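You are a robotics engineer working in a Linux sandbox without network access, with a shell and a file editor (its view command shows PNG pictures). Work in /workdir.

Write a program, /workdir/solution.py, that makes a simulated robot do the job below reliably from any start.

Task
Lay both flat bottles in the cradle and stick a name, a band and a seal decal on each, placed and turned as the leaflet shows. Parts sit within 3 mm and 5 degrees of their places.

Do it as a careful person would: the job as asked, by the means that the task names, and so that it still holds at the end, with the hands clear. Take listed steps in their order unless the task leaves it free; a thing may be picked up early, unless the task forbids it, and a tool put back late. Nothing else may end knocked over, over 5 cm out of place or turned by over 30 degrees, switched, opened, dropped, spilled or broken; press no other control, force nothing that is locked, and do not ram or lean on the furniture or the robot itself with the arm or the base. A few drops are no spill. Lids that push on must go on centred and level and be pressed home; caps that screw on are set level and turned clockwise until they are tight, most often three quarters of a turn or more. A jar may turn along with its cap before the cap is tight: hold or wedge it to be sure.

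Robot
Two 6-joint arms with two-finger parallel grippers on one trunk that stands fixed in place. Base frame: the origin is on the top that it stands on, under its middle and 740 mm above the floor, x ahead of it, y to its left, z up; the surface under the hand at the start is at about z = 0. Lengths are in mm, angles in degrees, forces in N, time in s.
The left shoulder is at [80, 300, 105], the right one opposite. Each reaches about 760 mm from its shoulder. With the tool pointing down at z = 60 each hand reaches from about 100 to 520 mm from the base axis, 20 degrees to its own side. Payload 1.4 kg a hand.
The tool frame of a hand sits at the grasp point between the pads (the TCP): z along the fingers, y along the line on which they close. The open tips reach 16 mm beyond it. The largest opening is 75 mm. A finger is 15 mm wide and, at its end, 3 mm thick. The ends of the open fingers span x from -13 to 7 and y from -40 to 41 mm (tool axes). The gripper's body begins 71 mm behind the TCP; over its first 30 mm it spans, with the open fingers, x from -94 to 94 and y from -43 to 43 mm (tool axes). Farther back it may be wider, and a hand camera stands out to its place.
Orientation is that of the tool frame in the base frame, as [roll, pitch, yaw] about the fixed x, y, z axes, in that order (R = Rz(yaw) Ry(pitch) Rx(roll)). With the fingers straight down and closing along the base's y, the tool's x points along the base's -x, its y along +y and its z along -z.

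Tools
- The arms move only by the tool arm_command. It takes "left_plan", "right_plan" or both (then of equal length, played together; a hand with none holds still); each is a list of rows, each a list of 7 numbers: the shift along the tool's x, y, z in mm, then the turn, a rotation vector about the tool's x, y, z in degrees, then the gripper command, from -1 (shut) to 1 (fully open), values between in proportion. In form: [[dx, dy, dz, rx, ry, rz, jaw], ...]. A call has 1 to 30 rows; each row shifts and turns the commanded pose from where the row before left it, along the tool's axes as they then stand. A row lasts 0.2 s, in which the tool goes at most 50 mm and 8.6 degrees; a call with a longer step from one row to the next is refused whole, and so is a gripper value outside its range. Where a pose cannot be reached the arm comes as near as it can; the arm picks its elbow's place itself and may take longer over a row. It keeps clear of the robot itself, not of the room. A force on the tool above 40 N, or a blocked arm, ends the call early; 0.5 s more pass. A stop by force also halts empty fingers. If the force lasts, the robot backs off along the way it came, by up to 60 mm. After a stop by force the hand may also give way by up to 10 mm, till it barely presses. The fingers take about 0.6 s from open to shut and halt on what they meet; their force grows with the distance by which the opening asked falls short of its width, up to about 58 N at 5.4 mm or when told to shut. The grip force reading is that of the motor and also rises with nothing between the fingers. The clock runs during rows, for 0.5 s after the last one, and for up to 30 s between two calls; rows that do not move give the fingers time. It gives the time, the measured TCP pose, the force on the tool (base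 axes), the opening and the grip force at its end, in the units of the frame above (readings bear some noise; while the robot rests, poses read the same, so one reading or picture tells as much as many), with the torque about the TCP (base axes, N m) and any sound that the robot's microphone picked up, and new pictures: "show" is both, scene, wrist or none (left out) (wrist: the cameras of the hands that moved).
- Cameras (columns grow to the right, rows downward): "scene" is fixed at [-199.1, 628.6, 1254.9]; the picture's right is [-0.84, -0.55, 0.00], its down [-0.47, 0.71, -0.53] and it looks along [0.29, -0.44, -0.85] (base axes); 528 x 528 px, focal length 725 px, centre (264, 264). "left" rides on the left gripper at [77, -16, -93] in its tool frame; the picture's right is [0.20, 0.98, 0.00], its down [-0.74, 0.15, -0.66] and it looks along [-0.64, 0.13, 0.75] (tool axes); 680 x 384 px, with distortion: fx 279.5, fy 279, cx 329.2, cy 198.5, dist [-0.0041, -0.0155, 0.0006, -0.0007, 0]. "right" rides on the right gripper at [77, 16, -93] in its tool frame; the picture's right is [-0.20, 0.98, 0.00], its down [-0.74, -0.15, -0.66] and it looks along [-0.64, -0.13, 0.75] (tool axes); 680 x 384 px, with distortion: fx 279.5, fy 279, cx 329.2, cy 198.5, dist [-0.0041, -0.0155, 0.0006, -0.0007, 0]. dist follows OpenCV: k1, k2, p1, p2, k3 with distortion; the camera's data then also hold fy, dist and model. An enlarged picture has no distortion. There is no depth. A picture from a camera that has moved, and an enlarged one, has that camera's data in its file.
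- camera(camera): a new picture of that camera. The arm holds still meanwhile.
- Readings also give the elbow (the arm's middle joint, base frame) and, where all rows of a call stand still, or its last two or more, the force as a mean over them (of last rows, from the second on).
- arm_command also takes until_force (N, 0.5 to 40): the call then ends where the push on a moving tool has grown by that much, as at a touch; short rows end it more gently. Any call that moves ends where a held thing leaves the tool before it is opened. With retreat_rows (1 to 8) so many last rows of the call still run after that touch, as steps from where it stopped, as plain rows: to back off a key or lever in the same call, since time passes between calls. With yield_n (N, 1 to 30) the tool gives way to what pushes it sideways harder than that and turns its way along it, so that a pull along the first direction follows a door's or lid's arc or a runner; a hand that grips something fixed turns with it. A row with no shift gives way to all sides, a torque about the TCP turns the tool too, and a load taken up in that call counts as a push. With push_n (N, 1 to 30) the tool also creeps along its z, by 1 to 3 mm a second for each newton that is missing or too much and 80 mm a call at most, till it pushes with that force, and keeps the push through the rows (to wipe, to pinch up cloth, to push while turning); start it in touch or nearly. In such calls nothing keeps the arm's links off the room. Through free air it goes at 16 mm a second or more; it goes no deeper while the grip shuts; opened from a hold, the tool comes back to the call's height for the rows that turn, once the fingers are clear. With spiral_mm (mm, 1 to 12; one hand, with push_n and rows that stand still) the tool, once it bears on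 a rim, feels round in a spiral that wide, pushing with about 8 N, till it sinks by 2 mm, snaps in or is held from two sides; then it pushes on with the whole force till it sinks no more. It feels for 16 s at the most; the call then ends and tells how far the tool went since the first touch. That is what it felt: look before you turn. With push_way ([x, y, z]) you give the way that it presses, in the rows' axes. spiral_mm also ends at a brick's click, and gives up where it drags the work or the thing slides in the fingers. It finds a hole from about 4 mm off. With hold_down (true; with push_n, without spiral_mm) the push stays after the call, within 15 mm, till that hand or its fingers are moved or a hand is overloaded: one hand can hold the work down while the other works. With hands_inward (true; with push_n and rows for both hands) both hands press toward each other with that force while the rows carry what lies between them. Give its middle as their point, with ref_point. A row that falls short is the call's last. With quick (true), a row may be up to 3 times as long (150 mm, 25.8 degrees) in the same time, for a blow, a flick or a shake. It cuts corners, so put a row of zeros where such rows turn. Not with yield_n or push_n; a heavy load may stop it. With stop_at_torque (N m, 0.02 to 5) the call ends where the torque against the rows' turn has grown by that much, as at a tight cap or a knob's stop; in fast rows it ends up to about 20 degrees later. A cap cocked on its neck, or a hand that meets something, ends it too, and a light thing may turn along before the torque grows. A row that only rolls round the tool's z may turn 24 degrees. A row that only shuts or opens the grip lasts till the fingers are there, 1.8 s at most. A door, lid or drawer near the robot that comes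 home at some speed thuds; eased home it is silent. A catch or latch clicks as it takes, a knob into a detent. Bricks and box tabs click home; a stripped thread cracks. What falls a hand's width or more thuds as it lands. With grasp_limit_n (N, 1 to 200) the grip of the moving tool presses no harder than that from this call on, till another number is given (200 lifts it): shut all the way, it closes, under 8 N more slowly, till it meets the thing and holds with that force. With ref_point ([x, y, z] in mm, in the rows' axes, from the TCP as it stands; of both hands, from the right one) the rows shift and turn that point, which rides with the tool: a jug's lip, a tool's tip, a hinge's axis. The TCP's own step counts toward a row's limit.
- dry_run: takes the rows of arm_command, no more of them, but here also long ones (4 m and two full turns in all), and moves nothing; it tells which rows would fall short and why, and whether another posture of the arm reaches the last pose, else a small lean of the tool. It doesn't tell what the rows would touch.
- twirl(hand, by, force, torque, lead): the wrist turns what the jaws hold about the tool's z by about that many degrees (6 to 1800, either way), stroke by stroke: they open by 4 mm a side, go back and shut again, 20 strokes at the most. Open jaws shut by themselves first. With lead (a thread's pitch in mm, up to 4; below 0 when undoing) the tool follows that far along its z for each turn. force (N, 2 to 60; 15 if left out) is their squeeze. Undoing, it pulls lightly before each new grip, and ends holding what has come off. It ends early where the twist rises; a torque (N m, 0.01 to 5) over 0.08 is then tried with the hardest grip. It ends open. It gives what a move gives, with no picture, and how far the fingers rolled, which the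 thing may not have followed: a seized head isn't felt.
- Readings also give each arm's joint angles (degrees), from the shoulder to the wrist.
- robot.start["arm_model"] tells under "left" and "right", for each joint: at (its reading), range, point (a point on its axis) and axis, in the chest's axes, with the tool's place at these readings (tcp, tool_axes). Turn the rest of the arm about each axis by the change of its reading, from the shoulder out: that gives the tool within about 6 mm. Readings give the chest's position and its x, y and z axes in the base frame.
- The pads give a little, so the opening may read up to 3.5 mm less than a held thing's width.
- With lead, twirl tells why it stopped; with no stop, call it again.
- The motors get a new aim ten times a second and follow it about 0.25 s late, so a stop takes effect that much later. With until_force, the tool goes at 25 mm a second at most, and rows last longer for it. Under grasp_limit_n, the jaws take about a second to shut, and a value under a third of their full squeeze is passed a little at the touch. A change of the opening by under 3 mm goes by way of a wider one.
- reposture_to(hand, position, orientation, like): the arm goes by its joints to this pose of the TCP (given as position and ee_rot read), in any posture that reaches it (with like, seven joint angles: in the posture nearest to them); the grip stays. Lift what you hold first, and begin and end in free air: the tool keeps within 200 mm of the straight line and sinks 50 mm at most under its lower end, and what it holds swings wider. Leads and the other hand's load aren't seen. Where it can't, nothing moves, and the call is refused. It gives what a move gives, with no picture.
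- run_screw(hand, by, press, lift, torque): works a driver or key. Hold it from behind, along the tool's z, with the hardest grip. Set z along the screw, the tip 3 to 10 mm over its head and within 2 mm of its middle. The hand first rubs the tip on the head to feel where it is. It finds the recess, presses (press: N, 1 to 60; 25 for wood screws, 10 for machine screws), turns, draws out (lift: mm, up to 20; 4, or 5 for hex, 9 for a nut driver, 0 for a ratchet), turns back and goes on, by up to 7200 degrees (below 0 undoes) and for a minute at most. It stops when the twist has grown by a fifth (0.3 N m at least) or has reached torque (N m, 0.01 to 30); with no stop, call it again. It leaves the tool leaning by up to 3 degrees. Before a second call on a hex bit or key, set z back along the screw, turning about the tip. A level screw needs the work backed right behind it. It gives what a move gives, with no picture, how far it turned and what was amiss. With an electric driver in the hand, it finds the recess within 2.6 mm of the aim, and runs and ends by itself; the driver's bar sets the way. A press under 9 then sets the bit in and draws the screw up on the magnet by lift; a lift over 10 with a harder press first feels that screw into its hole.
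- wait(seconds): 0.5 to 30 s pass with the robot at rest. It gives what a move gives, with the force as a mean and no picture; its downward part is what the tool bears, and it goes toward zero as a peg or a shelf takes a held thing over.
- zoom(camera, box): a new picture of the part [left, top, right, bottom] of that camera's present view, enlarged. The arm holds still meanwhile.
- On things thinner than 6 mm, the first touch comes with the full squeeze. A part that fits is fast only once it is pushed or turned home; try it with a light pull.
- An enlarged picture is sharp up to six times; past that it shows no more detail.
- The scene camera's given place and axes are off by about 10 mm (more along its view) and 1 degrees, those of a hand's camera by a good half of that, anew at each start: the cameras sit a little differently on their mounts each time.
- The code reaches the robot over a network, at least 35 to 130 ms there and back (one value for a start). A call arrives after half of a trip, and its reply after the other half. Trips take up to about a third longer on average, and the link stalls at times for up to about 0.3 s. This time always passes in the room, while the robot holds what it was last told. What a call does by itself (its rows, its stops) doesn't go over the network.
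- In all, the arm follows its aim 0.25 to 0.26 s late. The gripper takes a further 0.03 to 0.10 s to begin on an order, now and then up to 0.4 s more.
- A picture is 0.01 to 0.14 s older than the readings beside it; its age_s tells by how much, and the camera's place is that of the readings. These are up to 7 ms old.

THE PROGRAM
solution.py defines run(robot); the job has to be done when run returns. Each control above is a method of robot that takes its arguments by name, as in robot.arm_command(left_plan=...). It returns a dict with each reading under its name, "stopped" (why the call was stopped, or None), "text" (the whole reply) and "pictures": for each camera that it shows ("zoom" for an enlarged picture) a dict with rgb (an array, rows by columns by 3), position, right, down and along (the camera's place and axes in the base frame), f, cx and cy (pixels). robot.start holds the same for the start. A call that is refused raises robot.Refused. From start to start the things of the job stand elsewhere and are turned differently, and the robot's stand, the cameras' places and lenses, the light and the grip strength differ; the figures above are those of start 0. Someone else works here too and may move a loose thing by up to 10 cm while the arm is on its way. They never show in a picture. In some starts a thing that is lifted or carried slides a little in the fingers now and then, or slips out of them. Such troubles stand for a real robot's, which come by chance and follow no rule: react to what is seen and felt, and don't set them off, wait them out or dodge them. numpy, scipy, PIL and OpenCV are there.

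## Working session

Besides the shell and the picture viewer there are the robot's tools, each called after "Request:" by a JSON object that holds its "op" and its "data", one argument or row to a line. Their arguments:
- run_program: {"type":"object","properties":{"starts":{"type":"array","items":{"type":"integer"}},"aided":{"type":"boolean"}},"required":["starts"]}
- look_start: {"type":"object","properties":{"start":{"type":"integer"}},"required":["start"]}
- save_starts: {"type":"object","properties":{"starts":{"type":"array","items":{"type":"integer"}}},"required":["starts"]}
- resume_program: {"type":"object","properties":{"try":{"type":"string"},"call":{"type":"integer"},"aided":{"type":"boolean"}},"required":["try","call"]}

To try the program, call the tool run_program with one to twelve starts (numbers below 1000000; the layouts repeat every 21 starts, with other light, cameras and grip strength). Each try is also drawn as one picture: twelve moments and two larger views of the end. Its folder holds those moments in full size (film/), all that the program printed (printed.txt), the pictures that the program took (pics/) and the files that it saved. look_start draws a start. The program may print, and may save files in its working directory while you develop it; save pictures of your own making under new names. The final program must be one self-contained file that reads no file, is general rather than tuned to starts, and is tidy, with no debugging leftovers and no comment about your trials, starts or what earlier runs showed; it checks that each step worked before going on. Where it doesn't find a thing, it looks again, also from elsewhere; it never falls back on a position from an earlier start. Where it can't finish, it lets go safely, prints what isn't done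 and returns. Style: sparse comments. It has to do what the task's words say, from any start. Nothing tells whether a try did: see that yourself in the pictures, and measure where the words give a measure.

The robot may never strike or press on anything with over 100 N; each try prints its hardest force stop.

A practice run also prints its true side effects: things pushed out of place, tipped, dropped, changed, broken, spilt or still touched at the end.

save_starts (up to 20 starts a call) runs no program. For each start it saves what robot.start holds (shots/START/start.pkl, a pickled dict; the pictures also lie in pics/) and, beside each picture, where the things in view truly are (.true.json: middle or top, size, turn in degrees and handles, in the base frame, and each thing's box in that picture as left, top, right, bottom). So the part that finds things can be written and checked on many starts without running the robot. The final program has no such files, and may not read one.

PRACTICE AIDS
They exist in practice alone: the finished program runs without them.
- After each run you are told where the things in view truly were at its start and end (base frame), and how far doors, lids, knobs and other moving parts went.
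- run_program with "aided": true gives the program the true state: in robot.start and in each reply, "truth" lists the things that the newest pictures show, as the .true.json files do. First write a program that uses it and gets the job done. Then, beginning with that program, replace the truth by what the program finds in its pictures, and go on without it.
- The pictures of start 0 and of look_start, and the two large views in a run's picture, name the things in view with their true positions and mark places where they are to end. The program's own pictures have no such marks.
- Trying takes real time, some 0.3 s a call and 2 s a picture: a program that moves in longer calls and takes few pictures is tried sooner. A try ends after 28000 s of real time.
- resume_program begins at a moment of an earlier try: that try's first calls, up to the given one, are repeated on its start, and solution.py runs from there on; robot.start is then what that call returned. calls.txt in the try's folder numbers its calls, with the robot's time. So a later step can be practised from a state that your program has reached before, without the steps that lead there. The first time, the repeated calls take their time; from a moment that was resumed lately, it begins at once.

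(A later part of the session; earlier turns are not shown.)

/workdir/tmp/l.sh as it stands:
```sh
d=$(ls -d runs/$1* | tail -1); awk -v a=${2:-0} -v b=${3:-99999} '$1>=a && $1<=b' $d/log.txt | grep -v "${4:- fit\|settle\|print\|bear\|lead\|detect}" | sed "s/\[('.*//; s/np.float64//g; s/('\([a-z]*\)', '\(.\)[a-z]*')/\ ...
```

```bash
cd /workdir; cat dev/plan.py; cat dev/room.py
```

```text
# ---------------------------------------------------------------- choosing grips

Pinch = namedtuple("Pinch", "hand flip skew pick lay")
Grasp = namedtuple("Grasp", "hand flip lean along")
PARK, REST = np.array([-50, -15, 85, 70, 90, 0.0]), np.array([-40, 10, 70, 75, 90, 0.0])
HOVER, BITE, ABOVE = 42.0, 13.5, 1.2
IDEAL_PITCH = (48, 41)  # of the fingers, for laying a decal and for picking it
FINGER_EDGES = np.array([(x, y, z) for z in range(16, -36, -6) for y in (0, 2 + (16 - z) * 0.17)
                         for x in (6, -7 - (16 - z) * 0.6 - max(-6 - z, 0) * 0.3)])


def patch(T, a, b, z=30.0):
    return apply(T, [(i * a, j * b, z) for i in np.linspace(-1, 1, 5) for j in np.linspace(-1, 1, 5)])


def parked_balls(hand):
    return arm_balls(hand, PARK, hand_balls(hand, 75))


def finger_points(gap):
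    return np.concatenate([(FINGER_EDGES + (0, gap / 2, 0)) * (1, s, 1) for s in (1, -1)])


def pinch_pose(frame, pinch, pitch, x, z, gap):
    """Tool pose with the lower finger's tip at (x, z) of a frame whose x runs along the decal, away from the hand."""
    R = rot("y", pitch) @ np.array([[0, 0, 1], [1, 0, 0], [0, 1, 0]]) @ rot("y", pinch.skew) @ rot("z", 180 * pinch.flip)
    return frame @ pose(R, (x, 0, z) + rot("y", pitch)[:, 2] * gap / 2 - R @ TIP)


def all_pinches(decal):
    """Each way to pinch a decal, its pitches still open, and what it costs in itself."""
    return [(0.35 * abs(skew) + 3 * (h != decal[1]), Pinch(h, flip, skew, 0, 0))
            for h, flip, skew in itertools.product(SIDE, (0, 1), range(-45, 46, 15))]


def fold_frame(T, kind):
    """From a decal's middle to the line along which its pinched flap folds up."""
    return T @ pose(None, (DECALS[kind].flap - DECALS[kind].length / 2, 0, 0))


def ray(pitch):
    return np.array([-math.cos(math.radians(pitch)), math.sin(math.radians(pitch))])


def pinch_depth(kind, pitch, skew):
    """Opening for the scoop, and how far the flap's end reaches past the middle of the fingertips."""
    flap, (back, up), corner = DECALS[kind].flap, ray(pitch), 6 * abs(math.sin(math.radians(skew)))
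    wanted = np.clip(((2 - BITE) * back - 2) / up - corner, 7, min(9, 0.62 * flap))
    depth = min(wanted, flap - 3.5 - corner, (-2 * flap * math.sin(math.radians(pitch - 10)) * back - 2) / up - corner)
    return ((depth + corner) * up + 2) / -back, depth


def scoop_path(kind, pitch, skew):
    """Openings, and places of the lower fingertip from behind the flap's end until the flap is ready to be pinched.

    The jaws shut in bites, each from the last place, since one long stroke would shove the decal along. They meet
    a little above the fold, so that they lift it instead of driving it into the liner."""
    flap, (least, depth) = DECALS[kind].flap, pinch_depth(kind, pitch, skew)
    bites, cos = math.ceil(least / BITE), -ray(pitch)[0]
    gaps = np.linspace(min(bites * BITE, least + 3.5 / cos), 0, bites + 1)
    raised = max(pitch - math.degrees(math.asin(min((gaps[-2] / 2 - ABOVE) / flap, 1))), 8)
    way = [flap * ray(raised * t) - depth * ray(pitch) for t in np.linspace(0, 1, 4)]
    way[0] -= (2.5, 0.6 * (gaps[0] - least) * cos)
    return gaps, [way[0] - (4, 0), *way]


def mended_scoop(kind, pitch, gap, tip, shove, height):
    """How deep the flap's end truly lies on the lower finger, and that fingertip's right place for the last bite.

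    The scoop may have shoved the decal along, or buckled it; a buckled one is drawn straight."""
    flap, thirds = DECALS[kind].flap, 1 + (height > 3.5)
    off = tip - raised_fold(kind, height) - (shove, 0)
    depth = math.sqrt(max((off @ ray(pitch)) ** 2 - off @ off + flap ** 2, 0)) - off @ ray(pitch)
    raised = max(pitch - math.degrees(math.asin((gap / 2 - ABOVE) / flap / thirds)), 8)
    end = (shove, 0) + flap * ray(raised) if thirds == 1 else (shove + flap, 0) + (2 * flap + 1.5) * ray(raised)
    return depth, end - depth * ray(pitch)


def peel_path(kind, pitch, tip):
    """Places of the fingertips as they roll a pinched decal off the liner and lift it clear."""
    rest = DECALS[kind].length - DECALS[kind].flap
    arc = [tip + ((1, 0) + ray(pitch * t)) * (0.4 * rest, rest) for t in (0.25, 0.5, 0.75, 1)]
    return arc + [arc[-1] + (0, 15)]


def fold_path(kind, pitch, stand, drag=6.0):
    """Places of the fingertips from where the held decal lies flat up to where only its far end touches.

    From the third on, the decal is too steep for its glue to take, and its far end lies up to `drag` farther on."""
    third, way = DECALS[kind].flap, [stand * ray(pitch)]
    for far, share in zip((0, *np.linspace(18, pitch, 4)), (0, 0, 0.25, 0.6, 1)):
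        way.append((2 * third + share * drag, 0) + third * (ray(far) + ray((pitch + 2 * far) / 3)) + way[0])
    return way


def dab_pose(place, R, spot, z=0.0):
    """The shut fingertips' lowest part stands over a spot of a decal."""
    tips = np.r_[FINGER[:4], FINGER[:4] * (1, -1, 1)] @ R.T
    lowest = tips[tips[:, 2] < tips[:, 2].min() + 1].mean(0)
    return pose(R, apply(place, (*spot, z)) - lowest)


def pin_spot(kind):
    return 0.9 * DECALS[kind].flap, 0


def standoff(T):
    return shifted(T @ pose(None, (0, 0, -40)), z=12)


def skim_height(pitch, skew):
    """Height of the lower fingertip's inner edge as the finger just clears a surface."""
    back, up = ray(pitch)
    return 0.3 - 2 * back + 6 * abs(math.sin(math.radians(skew))) * up


class Planner(Eyes):
    """Knows the room and chooses how to hold things."""

    def boxes(self, without=None):
        thing, here, out = self.belief.thing, np.eye(4), []
        out.append(box(here, (480, -700, 0), (700, 700, 72)))
        if self.leaflet is None:
            out.append(box(pose(rot("y", 27), (345, 0, 0)), (0, -420, -20), (100, 420, 300)))
        else:
            out.append(box(self.leaflet @ pose(rot("y", 27)), (0, -214, -20), (100, 214, 300)))
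        if any(key not in self.belief.known and key != without for key in THINGS):
            out.append(box(here, (60, -600, 0), (480, 600, 78)))
        for key in self.things():
            if key == CRADLE:
                out.append(box(thing(key), (-96, -112, 0), (92, 112, BED_Z)))
                out.append(box(thing(key), (138, -60, 0), (162, 60, 56)))
                out += [box(thing(key), (x0, -112, 0), (x1, 112, 44)) for x0, x1 in ((-93, -62), (30, 80))]
            elif key == without:
                continue
            elif key[0] == "feeder":
                out.append(box(thing(key), (FEEDER_EDGE, -66, 0), (41, 66, LINER_Z)))
                out += [box(self.on_feeder(decal), (-DECALS[decal[0]].length / 2, -11, -1), (0, 11, 0.5))
                        for decal, (side, _) in self.slots.items() if side == key[1] and decal != without]
            else:
                out.append(box(thing(key), (-87, -29, 0), (87, 29, BOTTLE_TOP)))
        return out

    def space(self, h, gap=None, without=None, other=None):
        tool = hand_balls(h, self.gap[h] if gap is None else gap)
        if h in self.holding:
            tool, without = np.r_[self.holding[h][1], tool], self.holding[h][0]
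        other = self.body(OTHER[h]) + (0, 0, 0, 22) if other is None else other
        B = self.belief
        return Space(h, self.boxes(without), other, tool, B.base(h, B.x), B.bias(self.stance(h), B.x))

    def on_feeder(self, decal):
        side, T = self.slots[decal]
        return self.belief.thing(("feeder", side)) @ T

    def on_bottle(self, decal):
        d = DECALS[decal[0]]
        return self.belief.thing(("bottle", decal[1])) @ flat_pose(d.along, 0, d.turn, BOTTLE_TOP + 0.15)

    def strain(self, h, steps, without=None, other=None):
        """How awkward the worst of some (pose, gap) is for the arm: 0 if easy, None if out of the question."""
        other, worst, spaces = parked_balls(OTHER[h]) if other is None else other, 0.0, {}
        qs = [self.belief.joints(h, T) for T, _ in steps]
        if min(map(joint_room, qs)) < 1.8:
            return None
        for q, (T, gap) in zip(qs, steps):
            if gap not in spaces:
                spaces[gap] = self.space(h, gap, without, other)
            room, robot = spaces[gap].room_gaps(q)[:-N_TIP].min(), spaces[gap].robot_gaps(q).min()
            fingers = spaces[gap].distance(apply(T, finger_points(gap))).min()
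            if room < 6 or robot < 5 or fingers < 0.4:
                return None
            cramped = max(28 - robot, 0) + 10 * max(11 - robot, 0)
            worst = max(worst, max(20 - room, 0) + cramped + 2 * max(8 - joint_room(q), 0))
        return worst

    def pitch_cost(self, decal, pinch, place, picking, pitch, limit=np.inf):
        """How awkward it is to take a decal from a place, or to lay it there, at a pitch; infinite beyond the limit."""
        kind, flap, (gap, depth) = decal[0], DECALS[decal[0]].flap, pinch_depth(decal[0], pitch, pinch.skew)
        price, stand = 0.02 * (pitch - IDEAL_PITCH[picking]) ** 2, flap - pinch_depth(kind, 50, pinch.skew)[1]
        flat = stand * ray(pitch)
        if picking:
            way = scoop_path(kind, pitch, pinch.skew)[1]
            tips = [(tip, gap) for tip in (way[0] + 22 * ray(pitch), way[0], way[1], way[-1])]
            tips += [(flat, 0), (peel_path(kind, pitch, flat)[-1], 0)]
            price += 4 * max(6 - depth - 3 * abs(math.sin(math.radians(pinch.skew))), 0) ** 2
            price += 15 * (pitch == DECALS[kind].steepest)
        else:
            skim = (-flap - 4, skim_height(pitch, pinch.skew))
            tips = [(flat, 0), (fold_path(kind, pitch, stand)[-1] + (0, 20), 0), (skim, 12)]
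        if price >= limit or picking and depth <= 1:
            return np.inf
        steps = [(pinch_pose(fold_frame(place, kind), pinch, pitch, *tip, gap), gap) for tip, gap in tips]
        strain = self.strain(pinch.hand, steps, decal)
        return np.inf if strain is None else price + strain

    def best_pitch(self, decal, pinch, place, picking, limit=np.inf):
        best, steepest = (limit, None), DECALS[decal[0]].steepest if picking else 90
        for pitch in sorted(range(30, steepest + 1, 5), key=lambda p: abs(p - IDEAL_PITCH[picking])):
            cost = self.pitch_cost(decal, pinch, place, picking, pitch, best[0])
            if cost < best[0]:
                best = cost, pitch
        return best

    def supposing(self, key, T, question, *arguments):
        """The answer to a question if a thing stood at T."""
        i = self.belief.at[key]
        kept, self.belief.x[i] = self.belief.x[i], (*T[:2, 3], yaw_of(T))
        answer = question(*arguments)
        self.belief.x[i] = kept
        return answer

    def ways_to_lay(self, decal):
        """Pinches that would do at the bottle with the decal's feeder out of the way, and the least they cost."""
        options, feeder = [], ("feeder", self.slots[decal][0])
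        for extra, pinch in all_pinches(decal):
            cost, pitch = self.supposing(feeder, flat_pose(-999, 0, 0), self.best_pitch, decal, pinch,
                                         self.on_bottle(decal), False)
            if pitch is not None:
                options.append((cost + extra, extra, pinch))
        return sorted(options)

    def choose_pinch(self, decal, lays, limit=np.inf):
        best = (limit, None)
        for least, extra, pinch in lays:
            cost, pick = self.best_pitch(decal, pinch, self.on_feeder(decal), True, best[0] - least)
            if pick is not None:
                more, lay = self.best_pitch(decal, pinch, self.on_bottle(decal), False, best[0] - cost - extra)
                if lay is not None:
                    best = cost + more + extra, pinch._replace(pick=pick, lay=lay)
        return best

    def ways_to_carry(self, decal, goal, failed):
        """All pinches that take a decal from its feeder to a place, each with its cost, the best first."""
        options = []
        for extra, pinch in all_pinches(decal):
            cost, pick = self.best_pitch(decal, pinch, self.on_feeder(decal), True)
            cost += extra + 25 * failed.count(pinch[:3])
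            for lay in range(35, 91, 5) if pick else ():
                options.append((cost + self.pitch_cost(decal, pinch, goal, False, lay), pinch._replace(pick=pick, lay=lay)))
        return sorted(option for option in options if option[0] < np.inf)

    def grasp_pose(self, bottle, grasp):
        R = rot("y", 180 + grasp.lean) @ rot("z", 180 * grasp.flip)
        return bottle @ pose(R, (grasp.along, 0, 22.5))

    def grasp_strain(self, key, bottle, grasp):
        T = self.grasp_pose(bottle, grasp)
        return self.strain(grasp.hand, [(T, 75), (shifted(T, z=HOVER), 75)], key)

    def choose_grasp(self, key, goal, failed):
        options = []
        for h, flip, lean, along in itertools.product(SIDE, (0, 1), range(-36, 37, 9), (-10, -30, 8, -45, 16)):
            grasp = Grasp(h, flip, lean, along)
            cost = 0.25 * abs(lean) + 0.5 * abs(along + 10) + 4 * flip + 3 * (h != key[1])
            cost += sum(max(0, 12 - abs(g.lean - lean) / 3 - abs(g.along - along) / 3) for g in failed if g[:2] == grasp[:2])
            for place in (self.belief.thing(key), goal):
                strain = self.grasp_strain(key, place, grasp)
                if strain is None:
                    break
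                cost += strain
            else:
                options.append((cost, grasp))
        if not options:
            raise Trouble("no grasp fits")
        note("grasp", min(options))
        return min(options)[1]

    def viewpoint(self, h, points, dist, steep=50, away=(), busy=()):
        """Joints from which the hand's camera has the points in sight, if possible not from the places `away`.

        The other arm is parked or else `busy`, filling these sets of balls in turn; the picture is due at the first."""
        mount, lens, middle, options = self.belief.mount(h), self.lens[h], points.mean(0), []
        mask, now, rng = finger_mask(lens, mount, self.gap[h], 4), self.q(h), self.rng
        for _ in range(6000 if busy else 3000):
            tilt, far = rng.uniform(0, steep), rng.uniform(0.85, 1.5 if busy else 1.3)
            D = rot("z", rng.uniform(0, 360)) @ rot("y", 180 - tilt)
            R = D @ rot("z", rng.uniform(0, 360)) @ rot("x", rng.uniform(-25, 8)) @ rot("y", rng.uniform(-22, 22))
            C = pose(R, middle - D[:, 2] * far * dist)
            q = inverse(h, C @ inv(mount))
            if joint_room(q) > 4:
                uv = lens.pixel(apply(inv(C), points))
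                seen = lens.inside(uv, 12) & (sample(mask, uv) < 0.5)
                if busy:
                    seen &= ~behind_balls(points - C[:3, 3], busy[0] - (*C[:3, 3], 0))
                crowd = sum(max(0.0, 1 - np.linalg.norm(C[:3, 3] - p) / (0.6 * dist)) for p in away)
                folded = max(abs(q[4] - 90) - 50, 0) + max(q[2] - 140, 0) + max(-q[1] - 30, 0)
                effort = 0.7 * tilt + 0.1 * np.abs(q - now).max() + 40 * abs(far - 1) + 80 * crowd + folded
                options.append(((400 if busy else 150) * (1 - seen.mean()) + effort, C))
        space = self.space(h, other=np.concatenate(busy or [parked_balls(OTHER[h])]) + (0, 0, 0, 25))
        for cost, C in sorted(options, key=lambda o: o[0]):
            q = self.belief.joints(h, C @ inv(mount))
            if joint_room(q) > 3 and space.clearance(q) > 24:
                return cost, h, q
        return np.inf, h, None

    def lookout(self, decal, h, poses, away):
        """Joints from which the free hand sees the bottle and the decal's far part while hand h lays it."""
        d, tool = DECALS[decal[0]], hand_balls(h, 6)
        busy = [arm_balls(h, self.belief.joints(h, T), tool) for T in poses]
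        part = patch(self.on_bottle(decal) @ pose(None, (d.flap / 2 + 4, 0, 0)), d.flap - 4, 11, 0)
        return self.viewpoint(OTHER[h], np.r_[part, part, self.extent(("bottle", decal[1]))], 200, 55, away, busy)

    def extent(self, key):
        size = {"cradle": (85, 100, BED_Z), "feeder": (55, 66, LINER_Z), "bottle": (92, 34, BOTTLE_TOP)}[key[0]]
        return patch(self.belief.thing(key), *size)


# ---------------------------------------------------------------- clearance and paths

LINK_BALLS = [  # frame index, centre, radius
    (0, (0, 0, -65), 45), (0, (12, 0, -5), 50),
    (1, (0, 0, 55), 38), (1, (0, 0, 100), 34), (1, (0, 0, 145), 34), (1, (0, 0, 190), 36), (1, (0, 0, 230), 42),
    (2, (0, 0, 0), 60), (2, (-45, 0, 45), 58), (2, (-60, 0, 95), 30), (2, (-60, 0, 140), 28),
    (2, (-60, 0, 185), 30), (3, (0, 0, 0), 42), (3, (-35, 0, 40), 26), (3, (-58, 0, 74), 34),
    (3, (-82, 0, 74), 33), (5, (0, 0, 0), 34), (5, (0, 0, 32), 31), (5, (0, 0, 60), 31),
]
BODY_BALLS = [((x, y, -80), 15) for x in (-78, -52, -27, -3) for y in (-30, 0, 30)] + [
    ((-78, 0, -103), 16), ((5, 0, -120), 9), ((30, -6, -114), 9), ((55, -12, -108), 11), ((82, -17, -100), 19)]
BLADE_BALLS = [((1, 1.5, 11), 6), ((-1, 2, 1), 8), ((-3, 3, -11), 10), ((-3, 5, -26), 10), ((-18, 5, -26), 10),
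               ((-3, 8, -43), 11), ((-28, 8, -43), 13), ((-3, 10, -60), 12), ((-28, 10, -60), 13),
               ((-52, 10, -58), 13), ((-75, 10, -64), 11)]
MAST = np.array([(0, 0, 10, 52), (0, 0, 55, 42)] + [(-0.36 * (z - 70), 0, z, 27) for z in range(90, 560, 30)], float)
FOOT = np.array([33.0, 97.0, 55.0])  # half sizes of the box that the robot keeps clear round an arm's foot
N_LINK = len(LINK_BALLS)
N_TIP = 10  # the last balls are the ends of the two fingers
_link_frame = np.array([b[0] for b in LINK_BALLS])
_link_point = np.array([b[1] for b in LINK_BALLS], float)


def hand_balls(hand, gap):
    blades = [(c[0], s * (c[1] + gap / 2), c[2], r) for c, r in BLADE_BALLS[::-1] for s in (1, -1)]
    return np.array([(c[0], c[1] * SIDE[hand], c[2], r) for c, r in BODY_BALLS] + blades, float)


def arm_balls(hand, q, tool):
    F = np.array(link_frames(hand, q))
    G = F[_link_frame]
    links = np.einsum("nij,nj->ni", G[:, :3, :3], _link_point) + G[:, :3, 3]
    return np.c_[np.r_[links, apply(F[-1], tool[:, :3])], np.r_[[b[2] for b in LINK_BALLS], tool[:, 3]]]


def placed(T, balls):
    return np.c_[apply(T, balls[:, :3]), balls[:, 3]]


def ball_gaps(a, b):
    d = np.sqrt(((a[:, None, :3] - b[None, :, :3]) ** 2).sum(2))
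    return (d - a[:, 3:] - b[:, 3]).min(1)


def box_distance(p, half):
    out = np.abs(p) - half
    return np.linalg.norm(np.maximum(out, 0), axis=-1) + np.minimum(out.max(-1), 0)


class Space:
    """Free space of one arm among boxes (pose, half sizes), the mast, the table and the other arm."""

    def __init__(self, hand, boxes, other, tool, base=np.eye(4), bias=np.zeros(6)):
        self.hand, self.tool, self.base, self.bias = hand, tool, base, bias
        self.into = np.array([inv(T) for T, _ in boxes])
        self.half = np.array([h for _, h in boxes], float)
        self.fixed = np.r_[MAST, other]

    def distance(self, p):
        d = box_distance(p @ self.into[:, :3, :3].transpose(0, 2, 1) + self.into[:, None, :3, 3], self.half[:, None])
        return np.minimum(d.min(0), p[:, 2])

    def room_gaps(self, q):
        b = arm_balls(self.hand, q + self.bias, self.tool)[2:]
        return self.distance(apply(self.base, b[:, :3])) - b[:, 3]

    def robot_gaps(self, q):
        b = arm_balls(self.hand, q, self.tool)
        gaps = ball_gaps(b[2:], self.fixed)
        foot = box_distance(np.abs(b[13:, :3]) - (60, 300, 0), FOOT) - b[13:, 3] + 6
        gaps[11:] = np.min([gaps[11:], ball_gaps(b[13:], b[:7]), foot], 0)
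        gaps[N_LINK - 2:] = np.minimum(gaps[N_LINK - 2:], ball_gaps(b[N_LINK:], b[7:11]))
        return gaps

    def clearance(self, q, tips=True):
        if joint_room(q) < 1.5:
            return -99.0
        room = self.room_gaps(q)
        return float(min(room.min() if tips else room[:-N_TIP].min(), self.robot_gaps(q).min() - 4))

    def line_free(self, a, b, need):
        n = int(np.abs((b - a) * (1, 1, 1, 0.7, 0.5, 0.4)).max() / 1.6) + 1
        order = sorted(range(1, n + 1), key=lambda k: -(k & -k))
        return all(self.clearance(a + (b - a) * k / n) >= need(a + (b - a) * k / n) for k in order)

    def path(self, start, goal, margin=18.0):
        """Joint path by two growing trees; the margin is relaxed close to tight ends."""
        ends = [(q, min(self.clearance(q), margin) - 1.5) for q in (start, goal)]

        def need(q):
            return min([margin] + [c + 0.8 * max(np.abs(q - e).max() - 3, 0) for e, c in ends])

        if self.line_free(start, goal, need):
            return [start, goal]
        rng = np.random.default_rng(1)
        low = np.maximum(np.minimum(start, goal) - (35, 45, 35, 50, 40, 50), LIMITS[:, 0] + 4)
        high = np.minimum(np.maximum(start, goal) + (35, 15, 25, 25, 40, 50), LIMITS[:, 1] - 4)
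        trees = [([start], [-1]), ([goal], [-1])]

        def grow(tree, target, reach):
            nodes, parents = tree
            i = int(np.argmin(np.linalg.norm(np.array(nodes) - target, axis=1)))
            step = target - nodes[i]
            new = nodes[i] + step * min(1.0, reach / (np.linalg.norm(step) + 1e-9))
            if not self.line_free(nodes[i], new, need):
                return False
            nodes.append(new)
            parents.append(i)
            return True

        def chain(tree):
            i, out = len(tree[0]) - 1, []
            while i >= 0:
                out.append(tree[0][i])
                i = tree[1][i]
            return out

        for k in range(900):
            a, b = trees[k % 2], trees[1 - k % 2]
            if grow(a, rng.uniform(low, high), rng.choice((12, 30, 60))) and grow(b, a[0][-1], 1e3):
                way = chain(trees[0])[::-1] + chain(trees[1])[1:]
                break
        else:
            return None
        for _ in range(25):
            if len(way) < 3:
                break
            i, j = sorted(rng.choice(len(way) - 1, 2, replace=False))
            a, b = (way[n] + (way[n + 1] - way[n]) * rng.choice((0, rng.random(), 1)) for n in (i, j))
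            if self.line_free(a, b, need):
                way = way[:i + 1] + [a, b] + way[j + 1:]
                way = [q for n, q in enumerate(way) if n == 0 or np.abs(q - way[n - 1]).max() > 1e-6]
        return way


def box(T, low, high):
    low, high = np.array(low, float), np.array(high, float)
    return T @ pose(None, (low + high) / 2), (high - low) / 2
```

```bash
cd /workdir; cat dev/decals.py
```

```text
# ---------------------------------------------------------------- the decals

Carry = namedtuple("Carry", "pinch stand source stopover")
DABS = {"name": [(0, 0), (14, 0), (26, 0), (-14, 0), (-26, 0)],
        "band": [(0, 0), (10, 0), (18, 0), (-10, 0), (-18, 0)],
        "seal": [(0, 0), (10, 0), (-10, 0), (0, 8), (0, -8)]}


class Labeller(Mover):
    """Peels the decals off their feeders and sticks them on."""

    def __init__(self, robot):
        super().__init__(robot)
        self.prints = {}

    def close_up(self, h, T, kind, margin):
        return self.shoot(h, patch(T, DECALS[kind].length / 2 + margin, DECALS[kind].width / 2 + margin, 0))

    def learn(self, side):
        """Takes the look of a feeder's decals while they are still untouched."""
        key, places, decals = ("feeder", side), [], [(kind, side) for kind in DECALS]
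        for _ in range(3):
            h = self.locate(key, away=places).stance.hand
            view = self.shoot(h, patch(self.on_feeder(decals[0]), 40, 68, 0))
            self.update(view, [key])
            for decal in decals:
                look = Print(decal[0], view, inv(self.belief.camera(view)) @ self.on_feeder(decal))
                note("print", decal, round(look.quality, 1))
                if decal not in self.prints or look.quality > self.prints[decal].quality:
                    self.prints[decal] = look
            if min(self.prints[decal].quality for decal in decals) > 6:
                return
            places.append(view.told[:3, 3])

    def measure(self, view, decal, place, **options):
        found = self.prints[decal].find(view, inv(self.belief.camera(view)) @ place, **options)
        note("measure", view.stance.hand[0], decal, round(found[0], 2), found[1], round(found[2], 1), "true", relative(self, decal), truth(self, decal[0]))
        return found

    def gauge(self, h, decal, **options):
        """Measures a decal against its bottle, both in one enlarged picture."""
        key = ("bottle", decal[1])
        self.belief.loosen(key, (2.0, 0.4, 0.4))
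        view = self.shoot(h, self.extent(key))
        trust = 0.5 if key in self.update(view, [key])[1] else 1.0
        score, offset, height = self.measure(view, decal, self.on_bottle(decal), **options)
        return trust * score, offset, height

    def find_on_feeder(self, decal):
        side, places = self.slots[decal][0], []
        for reach in (9, 20, 40):
            view = self.locate(("feeder", side), away=places)
            close = self.close_up(view.stance.hand, self.on_feeder(decal), decal[0], reach + 3)
            score, offset, _ = self.measure(close, decal, self.on_feeder(decal), reach=reach)
            if score > 0.55:
                if np.abs(offset).max() > 1.2:
                    self.slots[decal] = side, self.slots[decal][1] @ flat_pose(*offset)
                return
            places.append(view.told[:3, 3])
        del self.slots[decal]
        raise Trouble("the decal is no longer on its feeder")

    def peel(self, decal, pinch):
        """Scoops up the overhanging flap and pulls the decal off. Gives the fingertips' distance from the fold."""
        h, kind, key, pitch = pinch.hand, decal[0], ("feeder", self.slots[decal][0]), pinch.pick
        gaps, way = scoop_path(kind, pitch, pinch.skew)

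        def at(tip):
            return pinch_pose(fold_frame(self.on_feeder(decal), kind), pinch, pitch, *tip, self.gap[h])

        def fingertips():
            return apply(inv(fold_frame(self.on_feeder(decal), kind)) @ self.tool(h), TIP)[[0, 2]]

        def glance(shoved=0, **options):
            place = self.on_feeder(decal) @ pose(None, (shoved, 0, 0))
            return self.measure(self.close_up(h, place, kind, 12 + shoved), decal, place, **options)

        def mend():
            score, (shove, _, _), height = glance(2, reach=6, held=True)
            lower = fingertips() - ray(pitch)[::-1] * (1, -1) * self.gap[h] / 2
            depth, tip = mended_scoop(kind, pitch, self.gap[h], lower, shove + 2, height)
            note("mend", round(score, 2), round(shove + 2, 1), round(height, 1), round(depth, 1), (tip - lower).round(1))
            if score < 0.4 or shove < 0 and height < 3.5:
                return None
            if depth < 2:
                self.grip(h, gaps[0])
                self.glide(h, [at(way[1]), at(way[0])], 2)
                raise Trouble("the decal was shoved along")
            self.glide(h, [at(tip)], 2)
            self.settle(h, at(tip), 1.1, 4, (0.4, 1, 0.5))
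            return max(DECALS[kind].flap - depth, 4)

        self.park(OTHER[h])
        self.grip(h, gaps[0])
        self.travel_to(h, at(way[0] + 22 * ray(pitch) + (0, 10)))
        for tip in (way[0] + 22 * ray(pitch), way[0]):
            if not self.expect(h, key) and glance(reach=3)[0] < 0.5:
                raise Trouble("the feeder isn't where it was")
            self.reach(h, at(tip), 4, 1.2, 4)
        self.update(self.shoot(h))
        self.reach(h, at(way[1]), 2, 1.2)
        for gap in gaps[1:]:
            self.glide(h, [at(tip) for tip in way[2 if gap == gaps[1] else -1:]], 2)
            self.settle(h, at(way[-1]), 1.1, 8, (0.4, 1, 0.5))
            stand = None if gap else mend()
            self.grip(h, gap, grasp_limit_n=6)
        self.grip(h, 0, grasp_limit_n=200)
        stand, arc = stand or fingertips() @ ray(pitch), [at(tip) for tip in peel_path(kind, pitch, fingertips())]
        note("stand", fingertips(), stand)
        self.glide(h, arc, 3, beyond=5)
        if tip_error(self.tool(h), arc[-1])[2] > 14:
            self.glide(h, arc[1:2], 3, beyond=5)
            self.grip(h, gaps[0])
            raise Trouble("the decal doesn't come off")
        if glance(15, reach=20)[0] > 0.5:
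            raise Trouble("the decal stayed on the feeder")
        out = inv(at((0, 0)))[:3, :3] @ self.on_feeder(decal)[:3, :3] @ rot("y", pitch)[:, 0]
        self.holding[h] = decal, np.array([(*(TIP + out * s), 13) for s in np.arange(8, DECALS[kind].length - 12, 12)])
        return stand

    def lay(self, decal, pinch, stand):
        """Draws the decal down from its far end, lifting it again until it lies right. Gives its place and height."""
        h, kind, pitch, aim, trail = pinch.hand, decal[0], pinch.lay, flat_pose(-1.1, 0, 0), np.zeros(6)
        arc, rise, eyes, landings = fold_path(kind, pitch, stand), fold_path(kind, pitch, stand, -1), [h], []

        def at(tip):
            return pinch_pose(fold_frame(self.on_bottle(decal) @ aim, kind), pinch, pitch, *tip, 0)

        def post_lookout(away=()):
            poses = [at(tip) for tip in (arc[0], arc[-1] + (0, 22), (-DECALS[kind].flap - 6, 25))]
            cost, eye, q = self.lookout(decal, h, poses, away)
            note("lookout", cost)
            if cost < 130 + 80 * len(away):
                self.travel(eye, q, False)
                self.update(self.shoot(eye))
                eyes[:] = eye, h

        def observe():
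            for attempt in range(3):
                for eye in eyes:
                    found = self.gauge(eye, decal, held=True, reach=9 + 4 * attempt)
                    if found[0] > (0.6, 0.5, 0.4)[attempt]:
                        return found[1:]
                post_lookout([(self.tool(eyes[0]) @ self.belief.mount(eyes[0]))[:3, 3]])
            raise Trouble("the decal can't be seen on the bottle")

        self.travel_to(h, at(arc[-1] + (0, 22)))
        post_lookout()
        for z in (10, 3):
            self.update(self.shoot(h))
            self.reach(h, at(arc[-1] + (0, z)), 4, 1.5, 3)
        self.glide(h, [at(tip) for tip in arc[:1:-1]], 2.5)
        for attempt in range(10):
            self.update(self.shoot(h))
            self.settle(h, at(arc[2]), 0.7, 6)
            self.glide(h, [at(arc[1]), at(arc[0] - (0, 0.5))], 2)
            for _ in range(3):
                if self.bear(h, 5) or tip_error(self.tool(h), at(arc[0]))[2] > 6:
                    break
            self.ease(h)
            offset, height = observe()
            landings.append(offset)
            near = math.hypot(*offset[:2]) < 1.4 + 0.1 * attempt and abs(offset[2]) < 2.4 + 0.15 * attempt
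            if near or attempt == 9 or attempt > 1 and np.ptp(landings[-3:], axis=0).max() < 0.3:
                break
            now = inv(self.on_bottle(decal)) @ self.tool(h) @ inv(at(arc[0])) @ self.on_bottle(decal) @ aim
            note("now", untwist(now), "aim", untwist(aim))
            lift = [shifted(self.tool(h), *(at(tip) - at(arc[0]))[:3, 3]) for tip in (*rise[1:], rise[-1] + (0, 5))]
            now = flat_pose(*now[:2, 3], yaw_of(now), np.clip(now[2, 3] + 0.5, -4, 2))
            trail = (trail + untwist(inv(aim) @ now) * (1, 1, 0, 0, 0, 1)) / 2
            aim = inv(flat_pose(*offset)) @ now @ twist(-trail)
            self.glide(h, lift + [at(tip) for tip in (arc[-1] + (0, 4), *arc[:1:-1])], 3)
        snapshot(self, "letgo", decal, pinch, offset, height)
        return lambda: self.on_bottle(decal) @ flat_pose(*offset), height

    def set_aside(self, decal, pinch, stand, slot, pinned):
        """Lays a decal on a feeder, its flap over the edge."""
        h, key, arc = pinch.hand, ("feeder", slot[0]), fold_path(decal[0], pinch.lay, stand, 3)

        def place():
            return self.belief.thing(key) @ slot[1]

        def at(tip):
            return pinch_pose(fold_frame(place(), decal[0]), pinch, pinch.lay, *tip, 0)

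        self.travel_to(h, at(arc[-1] + (0, 22)))
        for z in (10, 3):
            self.expect(h, key)
            self.reach(h, at(arc[-1] + (0, z)), 4, 1.5, 3)
        self.glide(h, [at(tip) for tip in arc[:1:-1]], 2.5)
        self.update(self.shoot(h))
        self.settle(h, at(arc[2]), 0.9, 6)
        self.glide(h, [at(arc[1]), at(arc[0])], 2)
        self.settle(h, at(arc[0]), 1.2, 3)
        self.finish(decal, pinch, place, 0, pinned)
        self.slots[decal] = slot
        self.press(place, [(4, 0)])

    def finish(self, decal, pinch, place, height, pinned):
        """Lets go while the free hand holds the decal down, since the glue on the lower finger can drag it away."""
        h, free, spot = pinch.hand, OTHER[pinch.hand], pin_spot(decal[0])
        R = self.choose_pin(h, self.tool(h), place(), decal[0]) if pinned else None
        if R is None:
            return self.let_go(decal, pinch, place(), height)
        self.grip(free, 0)
        self.travel_to(free, standoff(dab_pose(place(), R, spot)), False)
        self.update(self.shoot(free))
        down = dab_pose(place(), R, spot)
        self.reach(free, shifted(down, z=7), 4, 1.2, 4)
        if not self.dab(free, down, 10):
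            raise Trouble("the decal couldn't be held down")
        self.let_go(decal, pinch, place(), height)
        self.ease(free)
        self.glide(free, [shifted(self.tool(free), z=7), standoff(down)], 5)

    def cramp(self, h, T):
        """How near the command for pressing at a pose comes to the mast, which the robot would refuse."""
        balls = arm_balls(h, bearing(h, self.belief.joints(h, T), (0, 0, -12)), hand_balls(h, 0))
        return 2 * max(0, 30 - ball_gaps(balls[2:], MAST).min())

    def choose_pin(self, h, T, place, kind):
        """How to turn the free hand so that it can press down the decal that hand h holds at T and then leaves."""
        free, spot, options = OTHER[h], pin_spot(kind), []
        ends = [self.belief.joints(h, shifted(T, *place[:3, :3] @ v)) for v in ((0, 0, 0), (-DECALS[kind].flap, 0, 25))]
        holder = np.concatenate([self.true_body(h, q, 13) for q in ends if q is not None])
        as_read = arm_balls(h, ends[0], hand_balls(h, 0)) - (0, 0, 0, 12)
        for lean, toward, roll in itertools.product(range(0, 50, 12), range(0, 360, 30), range(0, 360, 30)):
            R = rot("z", toward) @ rot("y", lean) @ rot("z", roll - toward) @ rot("y", 180)
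            poses = dab_pose(place, R, spot, 2), standoff(dab_pose(place, R, spot))
            qs = [self.belief.joints(free, T) for T in poses]
            room = min(map(joint_room, qs))
            if room < 3 or toward and not lean:
                continue
            gaps = np.min([ball_gaps(self.true_body(free, q, 0), holder) for q in qs], 0)
            near = min(gaps[:-N_TIP].min(), gaps.min() + 7)
            strain = self.strain(free, [(T, 0) for T in poses], other=as_read) if near > 8 else None
            if strain is not None:
                strain += 2 * self.cramp(free, poses[0])
                options.append((0.4 * lean + 0.5 * strain + max(20 - near, 0) + max(15 - room, 0), len(options), R))
        note("pin", len(options), options and round(min(options)[0]))
        return min(options)[2] if options else None

    def first_pinned(self, ways, kind, place):
        """The first of these ways to lay a decal that leaves the free hand room to hold it down."""
        for cost, pinch in ways[:30]:
            T = pinch_pose(fold_frame(place, kind), pinch, pinch.lay, *0.45 * DECALS[kind].flap * ray(pinch.lay), 0)
            if cost < ways[0][0] + 40 and self.choose_pin(pinch.hand, T, place, kind) is not None:
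                return cost, pinch
        return np.inf, None

    def let_go(self, decal, pinch, place, height):
        """Lowers the flap on the finger that its glue clings to, and draws that finger off level with the bottle."""
        h, flap, frame, along = pinch.hand, DECALS[decal[0]].flap, fold_frame(place, decal[0]), ray(pinch.lay)
        T, low = self.tool(h), skim_height(pinch.lay, pinch.skew)
        tip = apply(inv(frame) @ T, TIP)[[0, 2]]
        depth = np.clip(flap - (tip - (0, np.clip(height, 0, 3))) @ along, 3, flap - 2)
        flattest = math.degrees(math.asin(min((low + depth * along[1]) / flap, 1)))
        wide = np.clip(depth * math.tan(math.radians(min(pinch.lay - flattest, 65))) + 4, 9, 13)
        start = tip + along[::-1] * (-wide / 2, wide / 2)
        way = [(flap + 1) * ray(angle) - depth * along for angle in np.linspace(pinch.lay - 20, flattest, 3)]
        way = np.minimum.accumulate([start] + [np.maximum(p, (-99, low)) for p in way + [(-flap - 4, low)]])[1:]
        note("let go", tip, round(depth, 1), round(flattest), round(wide), start, way.round(1).tolist())

        def at(lower):
            x, z = lower - start
            return shifted(T, *frame[:3, :3] @ (x, 0, z))

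        self.grip(h, wide)
        self.holding.pop(h, None)
        if not self.glide(h, [at(p) for p in way], 1):
            self.glide(h, [at(way[-1])], 1)
        self.glide(h, [at(way[-1] + (-2, 4)), at(way[-1] + (-2, 25))], 3)

    def choose_dab(self, place, spots):
        options = []
        for h, yaw, lean, tip in itertools.product(SIDE, range(0, 360, 90), (0, -12, 12, -24, 24, -36, 36), (0, -15, 15)):
            R = rot("z", yaw_of(place) + yaw) @ rot("x", lean) @ rot("y", 180 + tip)
            cost = 0.6 * abs(lean) + abs(tip) + 15 * (yaw % 180 == 0) + 10 * (np.abs(self.q(h) - PARK).max() < 5)
            if not options or cost < min(options)[0]:
                steps = [(dab_pose(place, R, spot, z), 0) for spot in spots[::2] for z in (2, 25)]
                strain = self.strain(h, steps)
                if strain is not None:
                    options.append((cost + strain + max(self.cramp(h, T) for T, _ in steps), len(options), h, R))
        if not options:
            raise Trouble("no hand can press the decal on")
        return min(options)[2:]

    def dab(self, h, down, newtons):
        """Comes down from above to a pose, deeper if need be, and stays there pressing."""
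        for depth in (0.5, 2.5, 4.5):
            rise = max(0, down[2, 3] + 7 - self.tool(h)[2, 3])
            self.glide(h, [shifted(self.tool(h), z=rise), shifted(down, z=7), shifted(down, z=-depth)], 3)
            if self.bear(h, newtons):
                return True
            self.ease(h)
        return False

    def press(self, place, spots):
        h, R = self.choose_dab(place(), spots)
        note("dab", h, R[:, 2], R[:, 1])
        self.park(OTHER[h])
        self.grip(h, 0)
        self.travel_to(h, dab_pose(place(), R, (0, 0), 25))
        self.update(self.shoot(h))
        for spot in spots:
            if not self.dab(h, dab_pose(place(), R, spot), 12):
                raise Trouble("the decal couldn't be pressed on")
            self.ease(h)
        self.glide(h, [shifted(self.tool(h), z=30)], 5)

    def inspect(self, decal):
        """The decal's distance from its place and its turn, or None if it isn't seen there."""
        places = []
        for _ in range(3):
            view = self.locate(("bottle", decal[1]), away=places)
            score, (x, y, turn), _ = self.gauge(view.stance.hand, decal)
            if score > 0.6:
                return math.hypot(x, y), abs(turn)
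            places.append(view.told[:3, 3])
        return None

    def choose_stopover(self, decal, failed):
        """A pinch that brings a decal to a free slot on the other feeder, where a better one can take it over."""
        source, goal, options = self.slots[decal], self.on_bottle(decal), []
        side = OTHER[source[0]]
        for y in (d.on_feeder[1] for d in DECALS.values()):
            if all(abs(T[1, 3] - y) > 30 for _, T in self.stock(side)):
                self.slots[decal] = slot = side, flat_pose(DECALS[decal[0]].on_feeder[0] + 1, y, 0, LINER_Z + 0.3)
                place, onward = self.on_feeder(decal), self.first_pinned(self.ways_to_carry(decal, goal, []), decal[0], goal)
                self.slots[decal] = source
                cost, pinch = self.first_pinned(self.ways_to_carry(decal, place, failed), decal[0], place)
                note("stopover", y, onward, cost, pinch)
                if onward[1] and pinch:
                    options.append((cost + onward[0], y, pinch, slot))
        return min(options)[2:] if options else None

    def fetch(self, decal, failed):
        """Picks a decal up, if possible in a way that hasn't failed yet."""
        self.find_on_feeder(decal)
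        ways = self.ways_to_carry(decal, self.on_bottle(decal), failed)
        pinch, stopover = self.first_pinned(ways, decal[0], self.on_bottle(decal))[1], None
        if pinch is None and self.slots[decal][0] == decal[1]:
            self.locate(("feeder", OTHER[decal[1]]))
            pinch, stopover = self.choose_stopover(decal, failed) or (None, None)
        pinch = pinch or ways and ways[0][1]
        if not pinch:
            self.present(self.slots[decal][0])
            raise Trouble("no hand can carry it there")
        note(decal, ways and ways[0][0], pinch, stopover and stopover[1][:2, 3])
        failed.append(pinch[:3])
        stand = self.peel(decal, pinch)
        failed.pop()
        return Carry(pinch, stand, self.slots.pop(decal), stopover)

    def stick(self, decal):
        failed, carry, reason = [], None, "it isn't to be seen on the bottle"
        self.load(decal[1], 1.2)
        for left in range(9, -1, -1):
            try:
                if decal in self.slots:
                    carry = self.fetch(decal, failed)
                if self.holding and carry.stopover:
                    self.set_aside(decal, carry.pinch, carry.stand, carry.stopover, left > 4)
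                    continue
                if self.holding:
                    self.finish(decal, carry.pinch, *self.lay(decal, carry.pinch, carry.stand), left > 1)
                if not self.inspect(decal):
                    break
                return self.press(lambda: self.on_bottle(decal), DABS[decal[0]])
            except Trouble as trouble:
                note("TROUBLE", decal, trouble)
                reason = trouble
                self.free_hands()
                if self.holding and not carry.stopover:
                    lay = np.clip(carry.pinch.lay + self.rng.choice((-5, 5)), 40, 90)
                    carry = carry._replace(pinch=carry.pinch._replace(lay=lay))
        if self.holding:
            try:
                self.set_aside(decal, carry.pinch._replace(lay=carry.pinch.pick), carry.stand, carry.source, False)
            finally:
                self.holding.clear()
        raise Trouble(reason)


# ---------------------------------------------------------------- the job

def attempt(job, what, step, *arguments):
    try:
        return step(*arguments)
    except (Trouble, job.robot.Refused) as trouble:
        print("Trouble with %s: %s" % (what, trouble))
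        job.free_hands()


def work(job):
    """Does the job; gives what a last look finds undone."""
    job.survey()
    for side in SIDE:
        job.learn(side)
    loaded = [side for side in SIDE if attempt(job, "the %s bottle" % side, job.load, side)]
    checkpoint(job, "bottles")
    for side in loaded:
        attempt(job, "the %s feeder" % side, job.present, side)
    checkpoint(job, "feeders")
    for decal in itertools.product(DECALS, loaded):
        attempt(job, "the %s %s" % decal[::-1], job.stick, decal)
        checkpoint(job, "".join(decal))
    undone = ["the %s feeder isn't back in its place" % key[1] for key in list(job.homes)
              if not attempt(job, "the %s feeder" % key[1], job.put_back, key)]
    for side in SIDE:
        if side not in loaded or not attempt(job, "the %s bottle" % side, job.load, side, 1.1):
            undone.append("the %s bottle isn't seated in the cradle" % side)
        for kind in DECALS:
            error = attempt(job, "the %s %s" % (side, kind), job.inspect, (kind, side))
            if not error or error[0] > 3 or error[1] > 5:
                undone.append("the %s %s isn't in its place" % (side, kind))
    return undone


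def finish_job(job):
    try:
        undone = work(job)
    except (Trouble, job.robot.Refused) as trouble:
        undone = ["no bottle is laid or labelled, since %s" % trouble]
    for h in SIDE:
        attempt(job, "the %s arm" % h, job.travel, h, REST, False)
    print("Not done: %s." % "; ".join(undone) if undone else "Both bottles lie in the cradle with their three decals.")
```

```bash
cd /workdir; sh tmp/l.sh 139_start133 660 690 ' fit\|settle\|print\|bear\|detect\|try\|lead\|stops so far' | cut -c1-260 | head -70; sh tmp/l.sh 139_start141 350 366 ' fit\|settle\|print\|bear\|detect\|try\|lead\|stops so far' | cut -c1-260
```

```text
674 measure l seal-l 0.46 [-2.04 -0.25 -0.28] -0.2 true None []
674 mend 0.46 -0.0 -0.2 4.9 [0.2 0.9]
676 stand [-4.69 3.8 ] 6.035301715989005
678 measure l seal-l 0.21 [0. 0. 0.] 0.0 true None []
679 TEXT left hand out of reach, approached as far as the arm can: row 3 (row 3: the arm would meet the robot's body; short by 5.0 mm and 7.0 degrees)
679 stopped: text
681 TROUBLE seal-l the left arm was stopped on its way
682 TEXT left hand out of reach, approached as far as the arm can: row 3 (row 3: the arm would meet the robot's body; short by 5.0 mm and 7.0 degrees)
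682 stopped: text
684 TROUBLE seal-l the left arm was stopped on its way
685 TEXT left hand out of reach, approached as far as the arm can: row 3 (row 3: the arm would meet the robot's body; short by 6.0 mm and 7.0 degrees)
685 stopped: text
687 TROUBLE seal-l the left arm was stopped on its way
688 TEXT left hand out of reach, approached as far as the arm can: row 3 (row 3: the arm would meet the robot's body; short by 6.0 mm and 6.0 degrees)
688 stopped: text
690 TROUBLE seal-l the left arm was stopped on its way
352 measure r band-l 0.72 [ 1.37 1.55 -0.38] 0.0 true None []
352 mend 0.72 3.4 0.0 4.4 [0.4 2.4]
356 stand [-4.34 6.11] 10.259130355056604
358 measure r band-l 0.25 [0. 0. 0.] 0.0 true None []
359 TEXT the right forearm leant on something, up to 5 N
359 stopped: text
360 TEXT the right forearm leant on something, up to 7 N
360 stopped: text
360 TROUBLE band-l the right arm was stopped on its way
```

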